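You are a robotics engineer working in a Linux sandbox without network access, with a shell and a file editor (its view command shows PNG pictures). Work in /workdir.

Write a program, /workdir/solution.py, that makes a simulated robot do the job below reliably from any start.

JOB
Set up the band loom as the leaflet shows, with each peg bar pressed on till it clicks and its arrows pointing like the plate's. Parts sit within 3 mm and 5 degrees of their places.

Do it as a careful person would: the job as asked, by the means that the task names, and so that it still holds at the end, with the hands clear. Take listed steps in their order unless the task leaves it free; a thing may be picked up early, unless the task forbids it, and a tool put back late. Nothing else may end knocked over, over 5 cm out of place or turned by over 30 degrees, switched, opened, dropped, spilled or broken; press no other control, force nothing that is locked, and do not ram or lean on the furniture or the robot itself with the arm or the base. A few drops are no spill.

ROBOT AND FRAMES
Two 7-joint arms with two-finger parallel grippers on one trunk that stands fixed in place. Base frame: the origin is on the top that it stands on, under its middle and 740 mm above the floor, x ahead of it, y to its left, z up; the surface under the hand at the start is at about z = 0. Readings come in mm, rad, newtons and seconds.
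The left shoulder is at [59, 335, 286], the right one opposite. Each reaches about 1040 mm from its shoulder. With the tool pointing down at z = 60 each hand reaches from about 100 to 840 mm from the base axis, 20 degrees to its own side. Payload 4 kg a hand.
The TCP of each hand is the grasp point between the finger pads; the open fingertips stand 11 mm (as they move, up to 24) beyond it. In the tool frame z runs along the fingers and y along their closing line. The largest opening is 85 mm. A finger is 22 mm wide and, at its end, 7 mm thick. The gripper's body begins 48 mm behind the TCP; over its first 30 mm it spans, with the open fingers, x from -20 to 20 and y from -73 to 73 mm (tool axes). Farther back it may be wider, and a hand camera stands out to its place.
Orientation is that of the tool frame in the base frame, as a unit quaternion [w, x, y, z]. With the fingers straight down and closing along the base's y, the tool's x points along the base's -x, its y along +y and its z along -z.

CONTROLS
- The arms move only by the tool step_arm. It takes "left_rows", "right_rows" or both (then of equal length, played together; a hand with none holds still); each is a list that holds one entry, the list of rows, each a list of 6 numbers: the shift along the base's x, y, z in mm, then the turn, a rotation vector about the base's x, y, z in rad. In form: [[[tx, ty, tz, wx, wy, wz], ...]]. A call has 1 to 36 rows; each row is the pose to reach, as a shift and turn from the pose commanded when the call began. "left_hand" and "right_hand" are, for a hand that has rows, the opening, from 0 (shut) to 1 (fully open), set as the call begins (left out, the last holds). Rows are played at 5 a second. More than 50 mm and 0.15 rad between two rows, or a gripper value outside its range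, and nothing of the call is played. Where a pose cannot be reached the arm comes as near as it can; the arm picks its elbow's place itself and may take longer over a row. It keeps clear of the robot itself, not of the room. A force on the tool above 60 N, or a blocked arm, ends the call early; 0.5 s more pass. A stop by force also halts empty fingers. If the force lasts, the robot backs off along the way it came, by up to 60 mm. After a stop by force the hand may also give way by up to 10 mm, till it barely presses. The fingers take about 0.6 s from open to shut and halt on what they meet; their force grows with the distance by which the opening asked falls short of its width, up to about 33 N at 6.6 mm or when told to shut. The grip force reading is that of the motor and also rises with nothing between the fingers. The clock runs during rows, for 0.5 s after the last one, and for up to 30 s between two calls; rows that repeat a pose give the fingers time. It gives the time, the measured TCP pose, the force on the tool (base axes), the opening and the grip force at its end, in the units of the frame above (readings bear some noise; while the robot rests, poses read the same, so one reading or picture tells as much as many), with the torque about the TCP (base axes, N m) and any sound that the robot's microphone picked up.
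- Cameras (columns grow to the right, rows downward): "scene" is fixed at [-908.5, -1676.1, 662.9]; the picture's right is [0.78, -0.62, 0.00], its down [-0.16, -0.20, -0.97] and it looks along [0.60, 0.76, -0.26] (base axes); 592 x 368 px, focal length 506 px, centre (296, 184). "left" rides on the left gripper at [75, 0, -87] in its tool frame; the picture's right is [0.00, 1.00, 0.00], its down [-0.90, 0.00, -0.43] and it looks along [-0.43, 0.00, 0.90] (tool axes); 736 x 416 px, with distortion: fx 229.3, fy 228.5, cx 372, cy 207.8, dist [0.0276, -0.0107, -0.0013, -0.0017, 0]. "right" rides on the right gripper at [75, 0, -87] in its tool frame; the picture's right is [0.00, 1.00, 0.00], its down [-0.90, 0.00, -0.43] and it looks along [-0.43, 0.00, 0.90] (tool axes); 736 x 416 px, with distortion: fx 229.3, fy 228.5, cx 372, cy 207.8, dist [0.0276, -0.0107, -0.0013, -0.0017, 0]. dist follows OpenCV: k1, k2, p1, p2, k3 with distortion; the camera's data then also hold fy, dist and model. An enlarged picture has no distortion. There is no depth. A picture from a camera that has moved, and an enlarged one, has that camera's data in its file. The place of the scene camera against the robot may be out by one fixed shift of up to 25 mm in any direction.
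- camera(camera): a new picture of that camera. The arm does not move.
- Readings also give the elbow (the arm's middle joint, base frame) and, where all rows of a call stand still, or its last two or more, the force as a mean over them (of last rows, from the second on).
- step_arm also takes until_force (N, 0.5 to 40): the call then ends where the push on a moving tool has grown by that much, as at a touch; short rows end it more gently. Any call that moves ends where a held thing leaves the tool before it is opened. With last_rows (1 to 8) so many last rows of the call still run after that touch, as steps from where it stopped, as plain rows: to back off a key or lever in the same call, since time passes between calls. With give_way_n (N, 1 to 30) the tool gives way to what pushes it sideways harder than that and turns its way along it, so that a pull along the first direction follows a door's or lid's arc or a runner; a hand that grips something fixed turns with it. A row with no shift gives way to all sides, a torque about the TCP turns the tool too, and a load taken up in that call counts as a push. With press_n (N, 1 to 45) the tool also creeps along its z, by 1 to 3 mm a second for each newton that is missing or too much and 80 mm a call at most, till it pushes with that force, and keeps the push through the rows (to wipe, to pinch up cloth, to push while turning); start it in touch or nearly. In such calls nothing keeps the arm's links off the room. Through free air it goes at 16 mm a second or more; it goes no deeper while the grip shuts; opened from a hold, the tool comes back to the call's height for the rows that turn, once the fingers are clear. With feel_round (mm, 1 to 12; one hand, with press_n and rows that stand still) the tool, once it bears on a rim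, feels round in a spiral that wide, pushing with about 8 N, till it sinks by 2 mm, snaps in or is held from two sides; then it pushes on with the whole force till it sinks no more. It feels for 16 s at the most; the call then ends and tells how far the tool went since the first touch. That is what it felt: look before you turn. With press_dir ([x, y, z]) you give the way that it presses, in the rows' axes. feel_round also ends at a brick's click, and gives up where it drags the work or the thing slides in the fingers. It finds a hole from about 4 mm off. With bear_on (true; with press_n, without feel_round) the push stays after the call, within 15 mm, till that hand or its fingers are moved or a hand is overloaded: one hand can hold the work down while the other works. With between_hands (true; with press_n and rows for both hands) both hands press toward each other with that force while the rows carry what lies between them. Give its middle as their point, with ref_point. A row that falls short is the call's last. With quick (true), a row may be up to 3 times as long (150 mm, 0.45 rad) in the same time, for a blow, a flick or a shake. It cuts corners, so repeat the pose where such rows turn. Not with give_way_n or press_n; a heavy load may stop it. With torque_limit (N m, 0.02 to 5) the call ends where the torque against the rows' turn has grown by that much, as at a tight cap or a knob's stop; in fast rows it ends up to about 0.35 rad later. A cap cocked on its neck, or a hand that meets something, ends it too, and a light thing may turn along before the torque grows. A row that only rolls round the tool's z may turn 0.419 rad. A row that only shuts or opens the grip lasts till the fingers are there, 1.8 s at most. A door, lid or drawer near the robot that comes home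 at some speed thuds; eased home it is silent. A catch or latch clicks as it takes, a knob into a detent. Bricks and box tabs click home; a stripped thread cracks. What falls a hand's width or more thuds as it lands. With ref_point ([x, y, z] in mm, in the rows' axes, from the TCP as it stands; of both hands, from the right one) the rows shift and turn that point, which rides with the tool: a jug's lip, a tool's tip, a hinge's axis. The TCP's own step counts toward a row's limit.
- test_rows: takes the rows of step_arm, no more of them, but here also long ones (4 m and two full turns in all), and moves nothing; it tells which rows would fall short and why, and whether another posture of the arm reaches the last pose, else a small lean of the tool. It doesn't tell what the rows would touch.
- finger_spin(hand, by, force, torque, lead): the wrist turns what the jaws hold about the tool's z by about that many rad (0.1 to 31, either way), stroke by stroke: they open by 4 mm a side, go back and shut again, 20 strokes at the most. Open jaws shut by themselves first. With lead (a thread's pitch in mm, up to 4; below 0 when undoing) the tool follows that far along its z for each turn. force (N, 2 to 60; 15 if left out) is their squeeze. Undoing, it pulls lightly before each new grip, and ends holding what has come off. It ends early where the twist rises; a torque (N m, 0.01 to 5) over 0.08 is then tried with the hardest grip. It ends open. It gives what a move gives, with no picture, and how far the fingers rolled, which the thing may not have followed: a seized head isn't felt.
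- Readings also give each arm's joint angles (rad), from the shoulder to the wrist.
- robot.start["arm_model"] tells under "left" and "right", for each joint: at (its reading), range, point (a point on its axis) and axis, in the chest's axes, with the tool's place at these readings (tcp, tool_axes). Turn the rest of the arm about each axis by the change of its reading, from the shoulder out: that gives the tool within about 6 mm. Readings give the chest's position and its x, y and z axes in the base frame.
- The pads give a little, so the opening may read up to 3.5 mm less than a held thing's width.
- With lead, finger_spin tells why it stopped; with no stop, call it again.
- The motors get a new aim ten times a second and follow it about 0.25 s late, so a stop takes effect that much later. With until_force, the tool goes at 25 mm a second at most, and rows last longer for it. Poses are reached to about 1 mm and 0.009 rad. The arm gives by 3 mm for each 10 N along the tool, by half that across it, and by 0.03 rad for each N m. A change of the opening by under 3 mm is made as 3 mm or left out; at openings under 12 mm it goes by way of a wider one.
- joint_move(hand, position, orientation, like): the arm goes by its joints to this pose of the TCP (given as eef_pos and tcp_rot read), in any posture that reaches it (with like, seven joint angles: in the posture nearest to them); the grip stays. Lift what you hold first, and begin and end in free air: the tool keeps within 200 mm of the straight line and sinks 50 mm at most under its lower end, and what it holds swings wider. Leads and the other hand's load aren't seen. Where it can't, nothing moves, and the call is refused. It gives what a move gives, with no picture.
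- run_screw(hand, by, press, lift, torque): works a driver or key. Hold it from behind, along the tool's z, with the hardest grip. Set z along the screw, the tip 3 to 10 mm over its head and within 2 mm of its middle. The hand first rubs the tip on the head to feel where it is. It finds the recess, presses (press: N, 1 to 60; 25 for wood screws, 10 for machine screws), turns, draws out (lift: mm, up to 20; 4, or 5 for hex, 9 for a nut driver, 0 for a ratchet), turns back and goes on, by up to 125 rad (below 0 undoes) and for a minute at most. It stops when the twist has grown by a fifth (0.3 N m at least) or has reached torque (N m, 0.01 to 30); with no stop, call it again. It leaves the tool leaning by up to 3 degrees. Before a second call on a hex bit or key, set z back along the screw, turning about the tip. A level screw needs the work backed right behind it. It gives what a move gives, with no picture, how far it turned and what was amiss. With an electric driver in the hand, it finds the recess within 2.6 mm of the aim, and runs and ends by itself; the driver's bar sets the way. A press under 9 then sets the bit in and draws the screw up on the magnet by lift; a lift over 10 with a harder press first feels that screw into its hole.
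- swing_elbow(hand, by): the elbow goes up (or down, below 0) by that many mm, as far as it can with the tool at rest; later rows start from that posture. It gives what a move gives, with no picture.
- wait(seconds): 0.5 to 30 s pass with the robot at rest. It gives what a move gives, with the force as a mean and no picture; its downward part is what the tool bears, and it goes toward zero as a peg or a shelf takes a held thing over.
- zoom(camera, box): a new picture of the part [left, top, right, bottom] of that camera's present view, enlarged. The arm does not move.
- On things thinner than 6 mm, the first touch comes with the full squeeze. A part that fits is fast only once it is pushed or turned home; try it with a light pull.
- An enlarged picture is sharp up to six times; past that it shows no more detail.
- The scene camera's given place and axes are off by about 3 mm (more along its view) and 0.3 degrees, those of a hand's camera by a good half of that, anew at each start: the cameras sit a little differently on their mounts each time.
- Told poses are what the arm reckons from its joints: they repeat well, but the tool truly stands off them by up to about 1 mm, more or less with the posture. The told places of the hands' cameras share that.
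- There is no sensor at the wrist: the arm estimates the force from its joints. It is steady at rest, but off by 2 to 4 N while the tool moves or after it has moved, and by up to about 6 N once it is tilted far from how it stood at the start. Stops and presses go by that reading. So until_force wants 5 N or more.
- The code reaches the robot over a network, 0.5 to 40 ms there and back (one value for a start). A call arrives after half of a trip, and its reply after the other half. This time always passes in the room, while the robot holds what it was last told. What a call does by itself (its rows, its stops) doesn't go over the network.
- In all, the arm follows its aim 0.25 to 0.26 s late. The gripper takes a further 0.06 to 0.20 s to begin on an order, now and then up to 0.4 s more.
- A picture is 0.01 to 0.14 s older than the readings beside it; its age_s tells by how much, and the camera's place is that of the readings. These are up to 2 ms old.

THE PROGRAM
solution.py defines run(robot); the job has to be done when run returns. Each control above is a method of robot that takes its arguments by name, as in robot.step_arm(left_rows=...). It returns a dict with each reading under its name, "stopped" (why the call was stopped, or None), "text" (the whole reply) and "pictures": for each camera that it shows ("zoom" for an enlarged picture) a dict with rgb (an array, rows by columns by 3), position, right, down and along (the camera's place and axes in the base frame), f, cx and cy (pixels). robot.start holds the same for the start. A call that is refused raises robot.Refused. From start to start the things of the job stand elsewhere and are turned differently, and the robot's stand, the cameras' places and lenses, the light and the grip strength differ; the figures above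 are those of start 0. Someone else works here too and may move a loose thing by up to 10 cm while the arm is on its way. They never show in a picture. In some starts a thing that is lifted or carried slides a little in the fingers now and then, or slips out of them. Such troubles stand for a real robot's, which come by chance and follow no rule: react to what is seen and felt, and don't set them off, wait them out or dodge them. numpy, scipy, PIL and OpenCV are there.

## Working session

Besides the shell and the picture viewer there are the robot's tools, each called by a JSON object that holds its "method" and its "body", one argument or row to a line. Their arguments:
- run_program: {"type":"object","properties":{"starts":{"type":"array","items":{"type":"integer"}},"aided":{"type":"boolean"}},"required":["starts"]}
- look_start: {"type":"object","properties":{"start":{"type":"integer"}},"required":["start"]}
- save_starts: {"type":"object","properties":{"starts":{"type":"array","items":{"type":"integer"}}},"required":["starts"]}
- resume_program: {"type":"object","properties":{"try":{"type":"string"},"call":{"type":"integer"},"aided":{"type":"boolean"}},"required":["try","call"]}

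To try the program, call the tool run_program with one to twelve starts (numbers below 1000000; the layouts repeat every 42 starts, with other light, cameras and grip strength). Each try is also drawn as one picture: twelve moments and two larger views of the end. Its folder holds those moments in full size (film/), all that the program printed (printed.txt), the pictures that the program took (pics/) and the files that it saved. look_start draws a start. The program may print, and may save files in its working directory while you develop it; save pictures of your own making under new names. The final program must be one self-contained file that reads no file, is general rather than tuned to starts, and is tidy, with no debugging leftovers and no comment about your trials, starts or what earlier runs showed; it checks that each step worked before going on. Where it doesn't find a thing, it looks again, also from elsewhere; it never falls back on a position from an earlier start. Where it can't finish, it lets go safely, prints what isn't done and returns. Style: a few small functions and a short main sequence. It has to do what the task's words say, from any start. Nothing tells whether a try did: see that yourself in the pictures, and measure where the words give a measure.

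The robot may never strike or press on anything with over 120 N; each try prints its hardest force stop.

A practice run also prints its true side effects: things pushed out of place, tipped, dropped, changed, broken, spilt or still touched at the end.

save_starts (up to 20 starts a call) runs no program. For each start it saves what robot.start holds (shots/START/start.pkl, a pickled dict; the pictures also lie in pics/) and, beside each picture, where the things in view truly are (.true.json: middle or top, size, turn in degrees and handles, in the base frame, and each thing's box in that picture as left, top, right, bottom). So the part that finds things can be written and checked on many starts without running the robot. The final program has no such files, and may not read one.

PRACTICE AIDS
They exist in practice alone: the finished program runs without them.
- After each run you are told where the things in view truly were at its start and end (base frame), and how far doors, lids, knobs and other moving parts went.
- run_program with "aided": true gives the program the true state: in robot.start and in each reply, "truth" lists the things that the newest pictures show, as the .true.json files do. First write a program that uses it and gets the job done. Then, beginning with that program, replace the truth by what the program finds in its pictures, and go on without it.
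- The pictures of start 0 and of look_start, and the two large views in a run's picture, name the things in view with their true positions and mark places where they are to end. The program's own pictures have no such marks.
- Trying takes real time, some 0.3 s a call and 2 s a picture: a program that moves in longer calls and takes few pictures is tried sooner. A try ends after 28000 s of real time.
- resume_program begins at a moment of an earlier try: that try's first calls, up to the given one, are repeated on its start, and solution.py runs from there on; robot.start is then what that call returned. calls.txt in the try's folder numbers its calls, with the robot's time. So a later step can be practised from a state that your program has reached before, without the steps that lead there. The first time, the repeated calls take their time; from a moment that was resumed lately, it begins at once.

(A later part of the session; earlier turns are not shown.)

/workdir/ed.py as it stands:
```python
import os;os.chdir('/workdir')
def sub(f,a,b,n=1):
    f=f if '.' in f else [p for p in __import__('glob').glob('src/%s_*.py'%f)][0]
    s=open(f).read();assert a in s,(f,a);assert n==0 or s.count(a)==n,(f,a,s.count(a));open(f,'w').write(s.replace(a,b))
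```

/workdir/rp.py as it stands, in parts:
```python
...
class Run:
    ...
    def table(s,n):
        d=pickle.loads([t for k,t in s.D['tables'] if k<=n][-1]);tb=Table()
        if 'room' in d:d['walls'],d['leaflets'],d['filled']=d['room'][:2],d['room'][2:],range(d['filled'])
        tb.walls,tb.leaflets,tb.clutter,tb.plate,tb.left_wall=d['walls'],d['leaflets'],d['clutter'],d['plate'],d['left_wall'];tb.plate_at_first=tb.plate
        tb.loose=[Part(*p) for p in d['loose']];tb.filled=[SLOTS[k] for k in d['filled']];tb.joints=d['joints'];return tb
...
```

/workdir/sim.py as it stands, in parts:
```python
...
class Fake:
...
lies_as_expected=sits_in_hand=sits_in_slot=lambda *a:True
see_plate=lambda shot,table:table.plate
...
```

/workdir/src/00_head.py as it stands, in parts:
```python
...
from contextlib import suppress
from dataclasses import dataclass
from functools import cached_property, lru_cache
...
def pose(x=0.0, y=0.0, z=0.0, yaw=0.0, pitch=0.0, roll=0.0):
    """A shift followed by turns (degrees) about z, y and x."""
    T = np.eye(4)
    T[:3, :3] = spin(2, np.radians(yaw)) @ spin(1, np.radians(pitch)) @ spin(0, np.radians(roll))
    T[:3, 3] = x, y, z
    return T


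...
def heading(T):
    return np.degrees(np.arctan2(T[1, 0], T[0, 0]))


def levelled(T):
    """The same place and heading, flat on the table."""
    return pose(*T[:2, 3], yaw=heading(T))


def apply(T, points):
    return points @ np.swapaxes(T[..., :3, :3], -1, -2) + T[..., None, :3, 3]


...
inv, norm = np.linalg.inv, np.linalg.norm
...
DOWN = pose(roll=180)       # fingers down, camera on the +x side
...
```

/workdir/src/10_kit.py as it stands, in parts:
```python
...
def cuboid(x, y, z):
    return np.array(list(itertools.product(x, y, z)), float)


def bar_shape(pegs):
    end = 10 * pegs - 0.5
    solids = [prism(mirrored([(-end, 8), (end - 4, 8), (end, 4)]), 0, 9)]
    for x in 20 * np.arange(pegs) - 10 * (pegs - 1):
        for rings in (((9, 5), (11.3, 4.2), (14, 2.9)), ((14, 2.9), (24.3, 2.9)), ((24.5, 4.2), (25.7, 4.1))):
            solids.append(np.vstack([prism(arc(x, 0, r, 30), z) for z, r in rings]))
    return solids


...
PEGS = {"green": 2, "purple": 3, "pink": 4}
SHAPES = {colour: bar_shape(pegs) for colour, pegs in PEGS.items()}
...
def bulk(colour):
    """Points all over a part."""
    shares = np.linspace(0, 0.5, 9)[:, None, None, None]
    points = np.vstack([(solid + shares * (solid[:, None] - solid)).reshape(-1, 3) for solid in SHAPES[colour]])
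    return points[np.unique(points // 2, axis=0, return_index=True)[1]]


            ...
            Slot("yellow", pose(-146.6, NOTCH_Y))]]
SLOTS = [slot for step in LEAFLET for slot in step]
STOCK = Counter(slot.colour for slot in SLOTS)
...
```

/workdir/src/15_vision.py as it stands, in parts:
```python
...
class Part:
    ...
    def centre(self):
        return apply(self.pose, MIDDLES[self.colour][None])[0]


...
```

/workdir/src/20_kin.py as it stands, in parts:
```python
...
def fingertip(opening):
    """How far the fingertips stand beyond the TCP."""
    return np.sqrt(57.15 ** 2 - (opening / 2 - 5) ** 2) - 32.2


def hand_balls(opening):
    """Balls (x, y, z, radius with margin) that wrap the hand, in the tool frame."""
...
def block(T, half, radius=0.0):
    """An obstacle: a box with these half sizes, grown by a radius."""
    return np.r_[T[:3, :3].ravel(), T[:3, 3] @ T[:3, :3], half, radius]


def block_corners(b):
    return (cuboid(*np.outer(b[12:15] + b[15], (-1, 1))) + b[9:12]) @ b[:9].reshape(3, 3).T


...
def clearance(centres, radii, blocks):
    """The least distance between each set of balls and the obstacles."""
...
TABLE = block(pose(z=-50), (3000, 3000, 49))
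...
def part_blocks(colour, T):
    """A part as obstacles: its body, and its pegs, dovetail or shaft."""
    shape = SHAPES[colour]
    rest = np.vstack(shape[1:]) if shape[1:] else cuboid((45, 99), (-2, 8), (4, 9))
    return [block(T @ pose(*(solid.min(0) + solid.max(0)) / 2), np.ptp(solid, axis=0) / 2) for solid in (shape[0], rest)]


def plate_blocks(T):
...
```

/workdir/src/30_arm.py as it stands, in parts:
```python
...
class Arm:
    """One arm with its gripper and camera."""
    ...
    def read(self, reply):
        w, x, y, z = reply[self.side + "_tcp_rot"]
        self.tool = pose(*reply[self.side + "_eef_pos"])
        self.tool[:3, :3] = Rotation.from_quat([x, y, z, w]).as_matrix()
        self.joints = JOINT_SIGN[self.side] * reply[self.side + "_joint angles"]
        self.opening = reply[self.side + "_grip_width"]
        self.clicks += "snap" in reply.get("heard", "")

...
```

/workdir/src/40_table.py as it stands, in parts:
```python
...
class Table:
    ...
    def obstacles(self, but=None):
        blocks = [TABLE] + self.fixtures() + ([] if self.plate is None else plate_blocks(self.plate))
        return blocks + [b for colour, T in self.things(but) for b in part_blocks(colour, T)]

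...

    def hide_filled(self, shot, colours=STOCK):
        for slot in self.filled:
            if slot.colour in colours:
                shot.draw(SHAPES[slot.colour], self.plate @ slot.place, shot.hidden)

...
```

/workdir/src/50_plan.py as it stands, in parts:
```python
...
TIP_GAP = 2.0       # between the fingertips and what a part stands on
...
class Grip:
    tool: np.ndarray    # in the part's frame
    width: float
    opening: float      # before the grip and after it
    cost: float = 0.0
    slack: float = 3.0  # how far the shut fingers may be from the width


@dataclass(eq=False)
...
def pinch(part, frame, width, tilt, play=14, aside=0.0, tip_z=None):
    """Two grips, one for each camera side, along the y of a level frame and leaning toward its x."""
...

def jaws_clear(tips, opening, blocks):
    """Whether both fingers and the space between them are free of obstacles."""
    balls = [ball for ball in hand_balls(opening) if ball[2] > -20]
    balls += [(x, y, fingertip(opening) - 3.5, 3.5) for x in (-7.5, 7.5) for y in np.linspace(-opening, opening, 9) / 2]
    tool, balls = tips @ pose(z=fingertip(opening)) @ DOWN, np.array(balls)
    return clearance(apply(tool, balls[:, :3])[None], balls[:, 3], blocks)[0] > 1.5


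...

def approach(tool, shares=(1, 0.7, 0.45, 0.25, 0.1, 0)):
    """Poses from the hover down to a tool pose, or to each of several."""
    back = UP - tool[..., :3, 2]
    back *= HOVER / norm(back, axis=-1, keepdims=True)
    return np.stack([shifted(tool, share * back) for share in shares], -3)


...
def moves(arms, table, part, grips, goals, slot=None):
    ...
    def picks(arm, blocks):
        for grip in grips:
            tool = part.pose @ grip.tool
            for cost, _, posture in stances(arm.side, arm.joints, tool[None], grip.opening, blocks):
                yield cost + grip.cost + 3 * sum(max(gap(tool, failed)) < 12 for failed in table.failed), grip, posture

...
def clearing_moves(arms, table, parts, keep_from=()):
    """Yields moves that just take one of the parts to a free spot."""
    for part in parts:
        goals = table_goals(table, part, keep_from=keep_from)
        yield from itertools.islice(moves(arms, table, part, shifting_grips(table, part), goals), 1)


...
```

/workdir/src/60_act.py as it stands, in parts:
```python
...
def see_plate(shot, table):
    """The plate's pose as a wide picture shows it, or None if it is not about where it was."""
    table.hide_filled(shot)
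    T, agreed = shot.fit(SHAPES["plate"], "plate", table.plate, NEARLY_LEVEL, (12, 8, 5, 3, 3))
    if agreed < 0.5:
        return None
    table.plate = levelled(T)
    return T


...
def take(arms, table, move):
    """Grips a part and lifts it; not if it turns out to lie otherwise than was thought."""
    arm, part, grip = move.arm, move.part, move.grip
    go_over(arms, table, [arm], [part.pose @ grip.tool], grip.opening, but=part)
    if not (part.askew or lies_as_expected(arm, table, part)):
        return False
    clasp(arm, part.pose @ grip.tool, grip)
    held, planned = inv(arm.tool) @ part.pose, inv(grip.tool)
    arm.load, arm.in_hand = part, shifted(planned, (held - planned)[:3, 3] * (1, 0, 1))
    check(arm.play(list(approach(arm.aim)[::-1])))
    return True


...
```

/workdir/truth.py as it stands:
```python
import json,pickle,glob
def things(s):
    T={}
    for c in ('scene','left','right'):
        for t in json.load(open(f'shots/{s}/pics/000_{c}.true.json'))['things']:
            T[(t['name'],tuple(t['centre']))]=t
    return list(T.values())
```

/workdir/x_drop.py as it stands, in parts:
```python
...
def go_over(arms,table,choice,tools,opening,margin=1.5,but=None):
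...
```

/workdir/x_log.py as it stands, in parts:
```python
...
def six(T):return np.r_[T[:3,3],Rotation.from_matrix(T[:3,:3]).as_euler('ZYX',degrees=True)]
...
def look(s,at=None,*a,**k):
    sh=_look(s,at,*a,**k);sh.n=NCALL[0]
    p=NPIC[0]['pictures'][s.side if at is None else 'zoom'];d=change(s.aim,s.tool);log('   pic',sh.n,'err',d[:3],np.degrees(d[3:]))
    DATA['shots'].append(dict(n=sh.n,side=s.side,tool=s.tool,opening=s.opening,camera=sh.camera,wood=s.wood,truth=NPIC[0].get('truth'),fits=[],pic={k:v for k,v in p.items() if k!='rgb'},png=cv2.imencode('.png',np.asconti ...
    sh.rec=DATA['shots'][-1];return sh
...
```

```bash
cd /workdir && python3 - <<'E'
from ed import *
sub('20','''    """A part as obstacles: its body, and its pegs, dovetail or shaft."""
    shape = SHAPES[colour]
    rest = np.vstack(shape[1:]) if shape[1:] else cuboid((45, 99), (-2, 8), (4, 9))
    return [block(T @ pose(*(solid.min(0) + solid.max(0)) / 2), np.ptp(solid, axis=0) / 2) for solid in (shape[0], rest)]
''','''    """A part as obstacles: its body, and its pegs, dovetail or shaft."""
    body, *rest = SHAPES[colour]
    if colour in PEGS:
        return [box_round(body, T)] + [block(T @ pose(x, 0, 17), (1.7, 1.7, 6.5), 2.5) for x in peg_places(PEGS[colour])]
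    return [box_round(body, T), box_round(rest[0] if rest else cuboid((45, 99), (-2, 8), (4, 9)), T)]
''')
sub('20','''def block_corners(b):''','''def box_round(points, T):
    return block(T @ pose(*(points.min(0) + points.max(0)) / 2), np.ptp(points, axis=0) / 2)


def block_corners(b):''')
sub('10','''def bar_shape(pegs):''','''def peg_places(pegs):
    return 20 * np.arange(pegs) - 10 * (pegs - 1)


def bar_shape(pegs):''')
sub('10','for x in 20 * np.arange(pegs) - 10 * (pegs - 1):','for x in peg_places(pegs):')
sub('10','SLOTS = [slot','LANES = (61, 29, -3, -35)      # midway between the rows\nSLOTS = [slot')
sub('50','''    slack: float = 3.0  # how far the shut fingers may be from the width
''','''    slack: float = 3.0  # how far the shut fingers may be from the width
    margin: float = 1.5     # kept between the fingers and other things
''')
s=open('src/50_plan.py').read()
i=s.index('def jaws_clear(');j=s.index('def approach(')
s=s[:i]+'''def jaw_room(tips, opening, blocks):
    """How far both fingers and the space between them are from obstacles."""
    balls = [ball for ball in hand_balls(opening) if ball[2] > -20]
    balls += [(x, y, fingertip(opening) - 3.5, 3.5) for x in (-7.5, 7.5) for y in np.linspace(-opening, opening, 9) / 2]
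    tool, balls = tips @ pose(z=fingertip(opening)) @ DOWN, np.array(balls)
    return clearance(apply(tool, balls[:, :3])[None], balls[:, 3], blocks)[0]


def deepest_grips(part, blocks, frame, tilt, cost, margin=1.5):
    """The grips along a level frame's y that go as far down on a part as its neighbours allow."""
    points = apply(part.pose, bulk(part.colour))
    lowest = points[:, 2].min() + TIP_GAP + 11 * abs(np.sin(np.radians(tilt)))
    for z, play in itertools.product(np.arange(lowest, points[:, 2].max(), 1.5), (14, 7)):
        local = apply(inv(frame @ pose(z=z, pitch=tilt)), points)
        held = local[(np.abs(local[:, 0]) < 11) & (local[:, 2] > 0)]
        if len(held) < 20 or min(np.ptp(held[:, 0]) / 2, held[:, 2].max()) < 4 or np.ptp(held[:, 1]) > 82:
            break
        width, middle = np.ptp(held[:, 1]), frame @ pose(y=(held[:, 1].min() + held[:, 1].max()) / 2)
        if jaw_room(middle @ pose(z=z, pitch=tilt), min(width + play, 85), blocks) > margin:
            cost += (z - lowest) / 6 + max(8 - held[:, 2].max(), 0) / 2
            return [replace(grip, cost=grip.cost + cost + (14 + width - grip.opening) / 7, slack=85, margin=margin)
                    for grip in pinch(part, middle, width, tilt, play, tip_z=z)]
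    return []


def shifting_grips(table, part):
    """Any grips that will do to carry a part to a better spot. The fingers just fit into the lanes between the rows."""
    blocks = [b for b in table.obstacles(part) if b is TABLE or clearance(part.centre[None, None], 90, [b]) < 0]
    grips = []
    for turn, x, tilt in itertools.product((0, 90, 22, -22, 45, -45), range(-30, 31, 15), range(-52, 53, 13)):
        frame = pose(*part.centre[:2], yaw=heading(part.pose) + turn) @ pose(x)
        grips += deepest_grips(part, blocks, frame, tilt, abs(x) / 20 + abs(turn) % 90 / 20)
    for y in LANES if part.askew else ():
        grips += deepest_grips(part, blocks, table.plate @ pose(y=y, yaw=90), 0, 0, margin=0.0)
    return grips


'''+s[j:]
open('src/50_plan.py','w').write(s)
sub('00','import dataclass','import dataclass, replace')
sub('50','tool[None], grip.opening, blocks):','tool[None], grip.opening, blocks, grip.margin):')
sub('60','''    go_over(arms, table, [arm], [part.pose @ grip.tool], grip.opening, but=part)
    if not (part.askew or lies_as_expected(arm, table, part)):
        return False
''','''    go_over(arms, table, [arm], [part.pose @ grip.tool], grip.opening, grip.margin, part)
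    if part.askew:
        see_plate(arm.look(), table)
    elif not lies_as_expected(arm, table, part):
        return False
''')
sub('60','''    table.plate = levelled(T)
    return T
''','''    table.move_plate(levelled(T))
    return T
''')
sub('40','''    def hide_filled(''','''    def move_plate(self, T):
        for part in self.loose:
            if part.askew and (np.abs(apply(inv(self.plate), part.centre[None])[0, :2]) < (124, 95)).all():
                part.pose = T @ inv(self.plate) @ part.pose
        self.plate = T

    def hide_filled(''')
E
cat > t2.py <<'E'
from sim import *
import re
for s,P in((10,(399.24,-27.08,19.29,93.34,-3.02,-71.82)),(14,(359.03,99.73,20.75,88.96,1.39,83.28)),(16,(357.85,17.89,15.13,84.11,-5.31,44.46)),(16,(352.69,11.13,23.14,90.06,3.76,93.55))):
    R=Run('020_start%d'%s);tb=R.table(800 if s==16 and P[0]<355 else 9999);rob=Fake();arms=[Arm(rob,'left'),Arm(rob,'right')]
    tb.loose=[p for p in tb.loose if not p.askew and p.colour not in PEGS];c='green' if s==14 else 'purple'
    part=Part(c,pose(*P),askew=True);tb.loose.append(part);t=time.time()
    G=shifting_grips(tb,part);print(s,len(tb.filled),six(inv(tb.plate)@part.pose).round(),len(G),time.time()-t)
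    for g in sorted(G,key=lambda g:g.cost)[:6:2]:print('   %.1f w%.0f o%.0f'%(g.cost,g.width,g.opening),g.margin,six(inv(tb.plate)@part.pose@g.tool@pose(z=fingertip(g.width))).round())
    m=next(clearing_moves(arms,tb,[part]),None);print('   ->',m and (m.grip.margin,m.arm.side,m.cost))
E
python3 t2.py
```

```text
10 14 [   6.    5.   19. -178.   -3.  -72.] 2 1.3494081497192383
   1.0 w60 o74 0.0 [  6.  -3.  18.  90.   0. 180.]
   -> (0.0, 'left', np.float64(3.1586378651614693))
14 14 [ 49. -10.  21. 179.   1.  83.] 2 0.6747279167175293
   0.5 w39 o53 0.0 [ 49.  -3.  17.  90.   0. 180.]
   -> (0.0, 'right', np.float64(2.4111963303364043))
16 13 [ 14.  -7.  15. 174.  -5.  44.] 8 1.6096806526184082
   1.5 w60 o74 0.0 [ 15.  -3.  18.  90.   0. 180.]
   3.4 w59 o73 1.5 [  16.    2.   29.  -96.   52. -180.]
   5.5 w10 o24 1.5 [ 32.   7.  34. 174. -52. 180.]
   -> (0.0, 'right', np.float64(3.525114845760047))
16 12 [  22.  -12.   23. -180.    4.   94.] 22 0.9896152019500732
   0.5 w60 o74 0.0 [ 22.  -3.  18.  90.   0. 180.]
   3.2 w56 o70 1.5 [ 23.   1.  32. -90.  26. 180.]
   4.2 w58 o65 1.5 [ 22. -14.  33. -90. -52. 180.]
   -> (0.0, 'right', np.float64(2.529469704682244))
```

```bash
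cd /workdir && ls && wc -l src/*.py && cat build.sh x_drop.py x_log.py
```

```text
__pycache__
base.py
build.sh
dev.py
ed.py
kin.py
lg
lib.py
mont.py
ortho.py
pics
rp.py
runs
shots
sim.py
solution.py
src
src_017
start0
t.py
t2.py
t_acc.py
t_ch.py
t_col.py
t_h.py
t_nose.py
t_pl.py
t_plan.py
t_sc.py
t_slip.py
truth.py
v
x_drop.py
x_few.py
x_log.py
x_survey.py
   86 src/00_head.py
  111 src/10_kit.py
  282 src/15_vision.py
  145 src/20_kin.py
   98 src/25_room.py
  142 src/30_arm.py
   99 src/40_table.py
  312 src/50_plan.py
  374 src/60_act.py
   56 src/70_main.py
 1705 total
#!/bin/bash
cd /workdir
cat src/*.py "$@" > solution.py && python3 -m py_compile solution.py && wc -l solution.py

_go_over=go_over;SEATS=[0];RND=[None]
def go_over(arms,table,choice,tools,opening,margin=1.5,but=None):
    arm=_go_over(arms,table,choice,tools,opening,margin,but)
    if RND[0] is None:RND[0]=np.random.default_rng(int(abs(table.plate[0,3]*1000)))
    if arm.load and margin==0:
        SEATS[0]+=1
        if SEATS[0]%4==3:
            d=np.r_[RND[0].uniform(-30,30,2),15]+np.r_[(table.plate[:2,3]-arm.aim[:2,3])*.4,0]
            arm.play([shifted(arm.aim,d)@pose(yaw=RND[0].uniform(-25,25))]);log('!! INJECT',arm.load.colour,len(table.filled),arm.tool[:3,3].round())
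            arm.play([arm.aim],arm.opening+10);raise Setback('injected')
    return arm


# ======== dev only
import pickle,time,traceback,os
np.set_printoptions(precision=2,suppress=True,linewidth=200)
LOG=open('log.txt','w');DATA={'shots':[],'tables':[]};NPIC=[0];NCALL=[0];TRUTH=[None]
def log(*a):print(*a,file=LOG,flush=True)
def six(T):return np.r_[T[:3,3],Rotation.from_matrix(T[:3,:3]).as_euler('ZYX',degrees=True)]
class Spy:
    def __init__(s,r):s._r=r;s.start=r.start;s.Refused=r.Refused
    def __getattr__(s,n):
        def f(**k):
            NCALL[0]+=1
            r=getattr(s._r,n)(**k);TRUTH[0]=r.get('truth',TRUTH[0])
            side=k.get('hand') or k.get('camera') or ('left' if 'left_rows' in k else 'right')
            if n in('camera','zoom'):NPIC[0]=r;return r
            o={a:b for a,b in k.items() if 'rows' not in a and a not in('position','orientation','like','hand')}
            rows=k.get(side+'_rows',[[]])[0]
            extra={a:b for a,b in r.items() if not a.startswith(('left','right','chest','stopped')) and a not in('t','stopped','text','pictures','truth')}
            log(f"  #{NCALL[0]} t{r['t']:.1f} {n[:5]} {side[0]} n{len(rows)}",{a:round(b,2) if isinstance(b,float) else b for a,b in o.items()} or'',np.array(r[side+'_eef_pos']),'F',np.array(r[side+'_wrist_force']),'w',r[side+'_grip_width'],r[side+'_grasp_force'],(r['stopped'] or'').replace('the force on the tool changed by as much as was asked','TOUCH')[:200].split('; the commanded')[0],extra or'')
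            return r
        return f
def _wrap(name,show=lambda a,r:''):
    g=globals()[name]
    def f(*a,**k):
        t=time.process_time();r=g(*a,**k);log(name,show(a,r),'cpu%.1f'%(time.process_time()-t));return r
    globals()[name]=f
_look=Arm.look
def look(s,at=None,*a,**k):
    sh=_look(s,at,*a,**k);sh.n=NCALL[0]
    p=NPIC[0]['pictures'][s.side if at is None else 'zoom'];d=change(s.aim,s.tool);log('   pic',sh.n,'err',d[:3],np.degrees(d[3:]))
    DATA['shots'].append(dict(n=sh.n,side=s.side,tool=s.tool,opening=s.opening,camera=sh.camera,wood=s.wood,truth=NPIC[0].get('truth'),fits=[],pic={k:v for k,v in p.items() if k!='rgb'},png=cv2.imencode('.png',np.ascontiguousarray(p['rgb']))[1]))
    sh.rec=DATA['shots'][-1];return sh
Arm.look=look
_fit=Shot.fit
def fit(s,shape,colour,T,freedom=ON_TABLE,*a,**k):
    r=_fit(s,shape,colour,T,freedom,*a,**k)
    if freedom is not ON_TABLE and hasattr(s,'rec'):
        s.rec['fits'].append((colour,T,r[0],r[1]));log('   fit',s.n,colour,'d',six(inv(T)@r[0]),'agr%.2f'%r[1])
    return r
Shot.fit=fit
_note=Table.note
def note(s,shot):
    old={p:p.pose for p in s.loose};r=_note(s,shot)
    shot.rec['fits']+=[(p.colour,p.pose,p.pose,p.score) for p in r]
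    log('   note',shot.n,[(p.colour,p.centre[:2].round().tolist(),round(float(p.score),2),np.round(gap(old[p],p.pose),1).tolist() if p in old else'new') for p in r],[('GONE',p.colour) for p in old if p not in s.loose] or'');return r
Table.note=note
_play=Arm.play
def play(s,poses,*a,**k):
    r=_play(s,poses,*a,**k);d=change(poses[-1],s.tool)
    log('        err',d[:3],np.degrees(d[3:]),'q',s.joints.round(1));return r
Arm.play=play
def snap(arms,table):
    DATA['tables'].append((NCALL[0],pickle.dumps(dict(walls=table.walls,leaflets=table.leaflets,clutter=table.clutter,plate=table.plate,left_wall=table.left_wall,loose=[(p.colour,p.pose,p.score,p.grain,p.askew) for p in table.loose],filled=[SLOTS.index(s) for s in table.filled],joints=[a.joints for a in arms]))))
_make_move=make_move
def make_move(arms,table,move):
    part=move.part
    kind='SEAT' if move.slot else 'FLIP' if move.rest[2,2]>.9 and not is_upright(part) and not part.askew else 'SHIFT'
    log('==',kind,part.colour,move.arm.side,six(part.pose).round(),'->',six(move.rest).round(),'tool',six(part.pose@move.grip.tool).round(),'cost%.1f'%move.cost,'filled',len(table.filled),'cpu%.0f'%time.process_time())
    snap(arms,table)
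    return _make_move(arms,table,move)
_wrap('slide_plate',lambda a,r:('!!',r,six(a[1].plate)-six(a[1].plate_at_first)))
_wrap('sits_in_hand',lambda a,r:r)
_wrap('sits_in_slot',lambda a,r:r)
_wrap('inspect',lambda a,r:len(a[1].filled))
_wrap('identify_askew',lambda a,r:('!!',r.colour,six(r.pose),round(r.score,2)))
_wrap('next_move',lambda a,r:r is not None)
_advance=advance
def advance(*a):
    try:return _advance(*a)
    except Setback as e:log('!! SETBACK',str(e)[:100],[f.name for f in traceback.extract_tb(e.__traceback__)][2:]);raise
_search=search
def search(arms,table,near):
    m=table.missing()
    if m:log('!! SEARCH',dict(m),near.round())
    _search(arms,table,near)
    if m:log('!! SEARCH end',dict(table.missing()))
_wrap('survey',lambda a,r:(six(a[1].plate),dict(a[1].missing()),len(a[1].clutter),a[1].left_wall,snap(*a)))
_run=run
def run(robot):
    try:_run(Spy(robot))
    except BaseException as e:
        log(traceback.format_exc());print('EXC',repr(e))
    finally:log('cpu%.0f'%time.process_time());pickle.dump(DATA,open('data.pkl','wb'))
```

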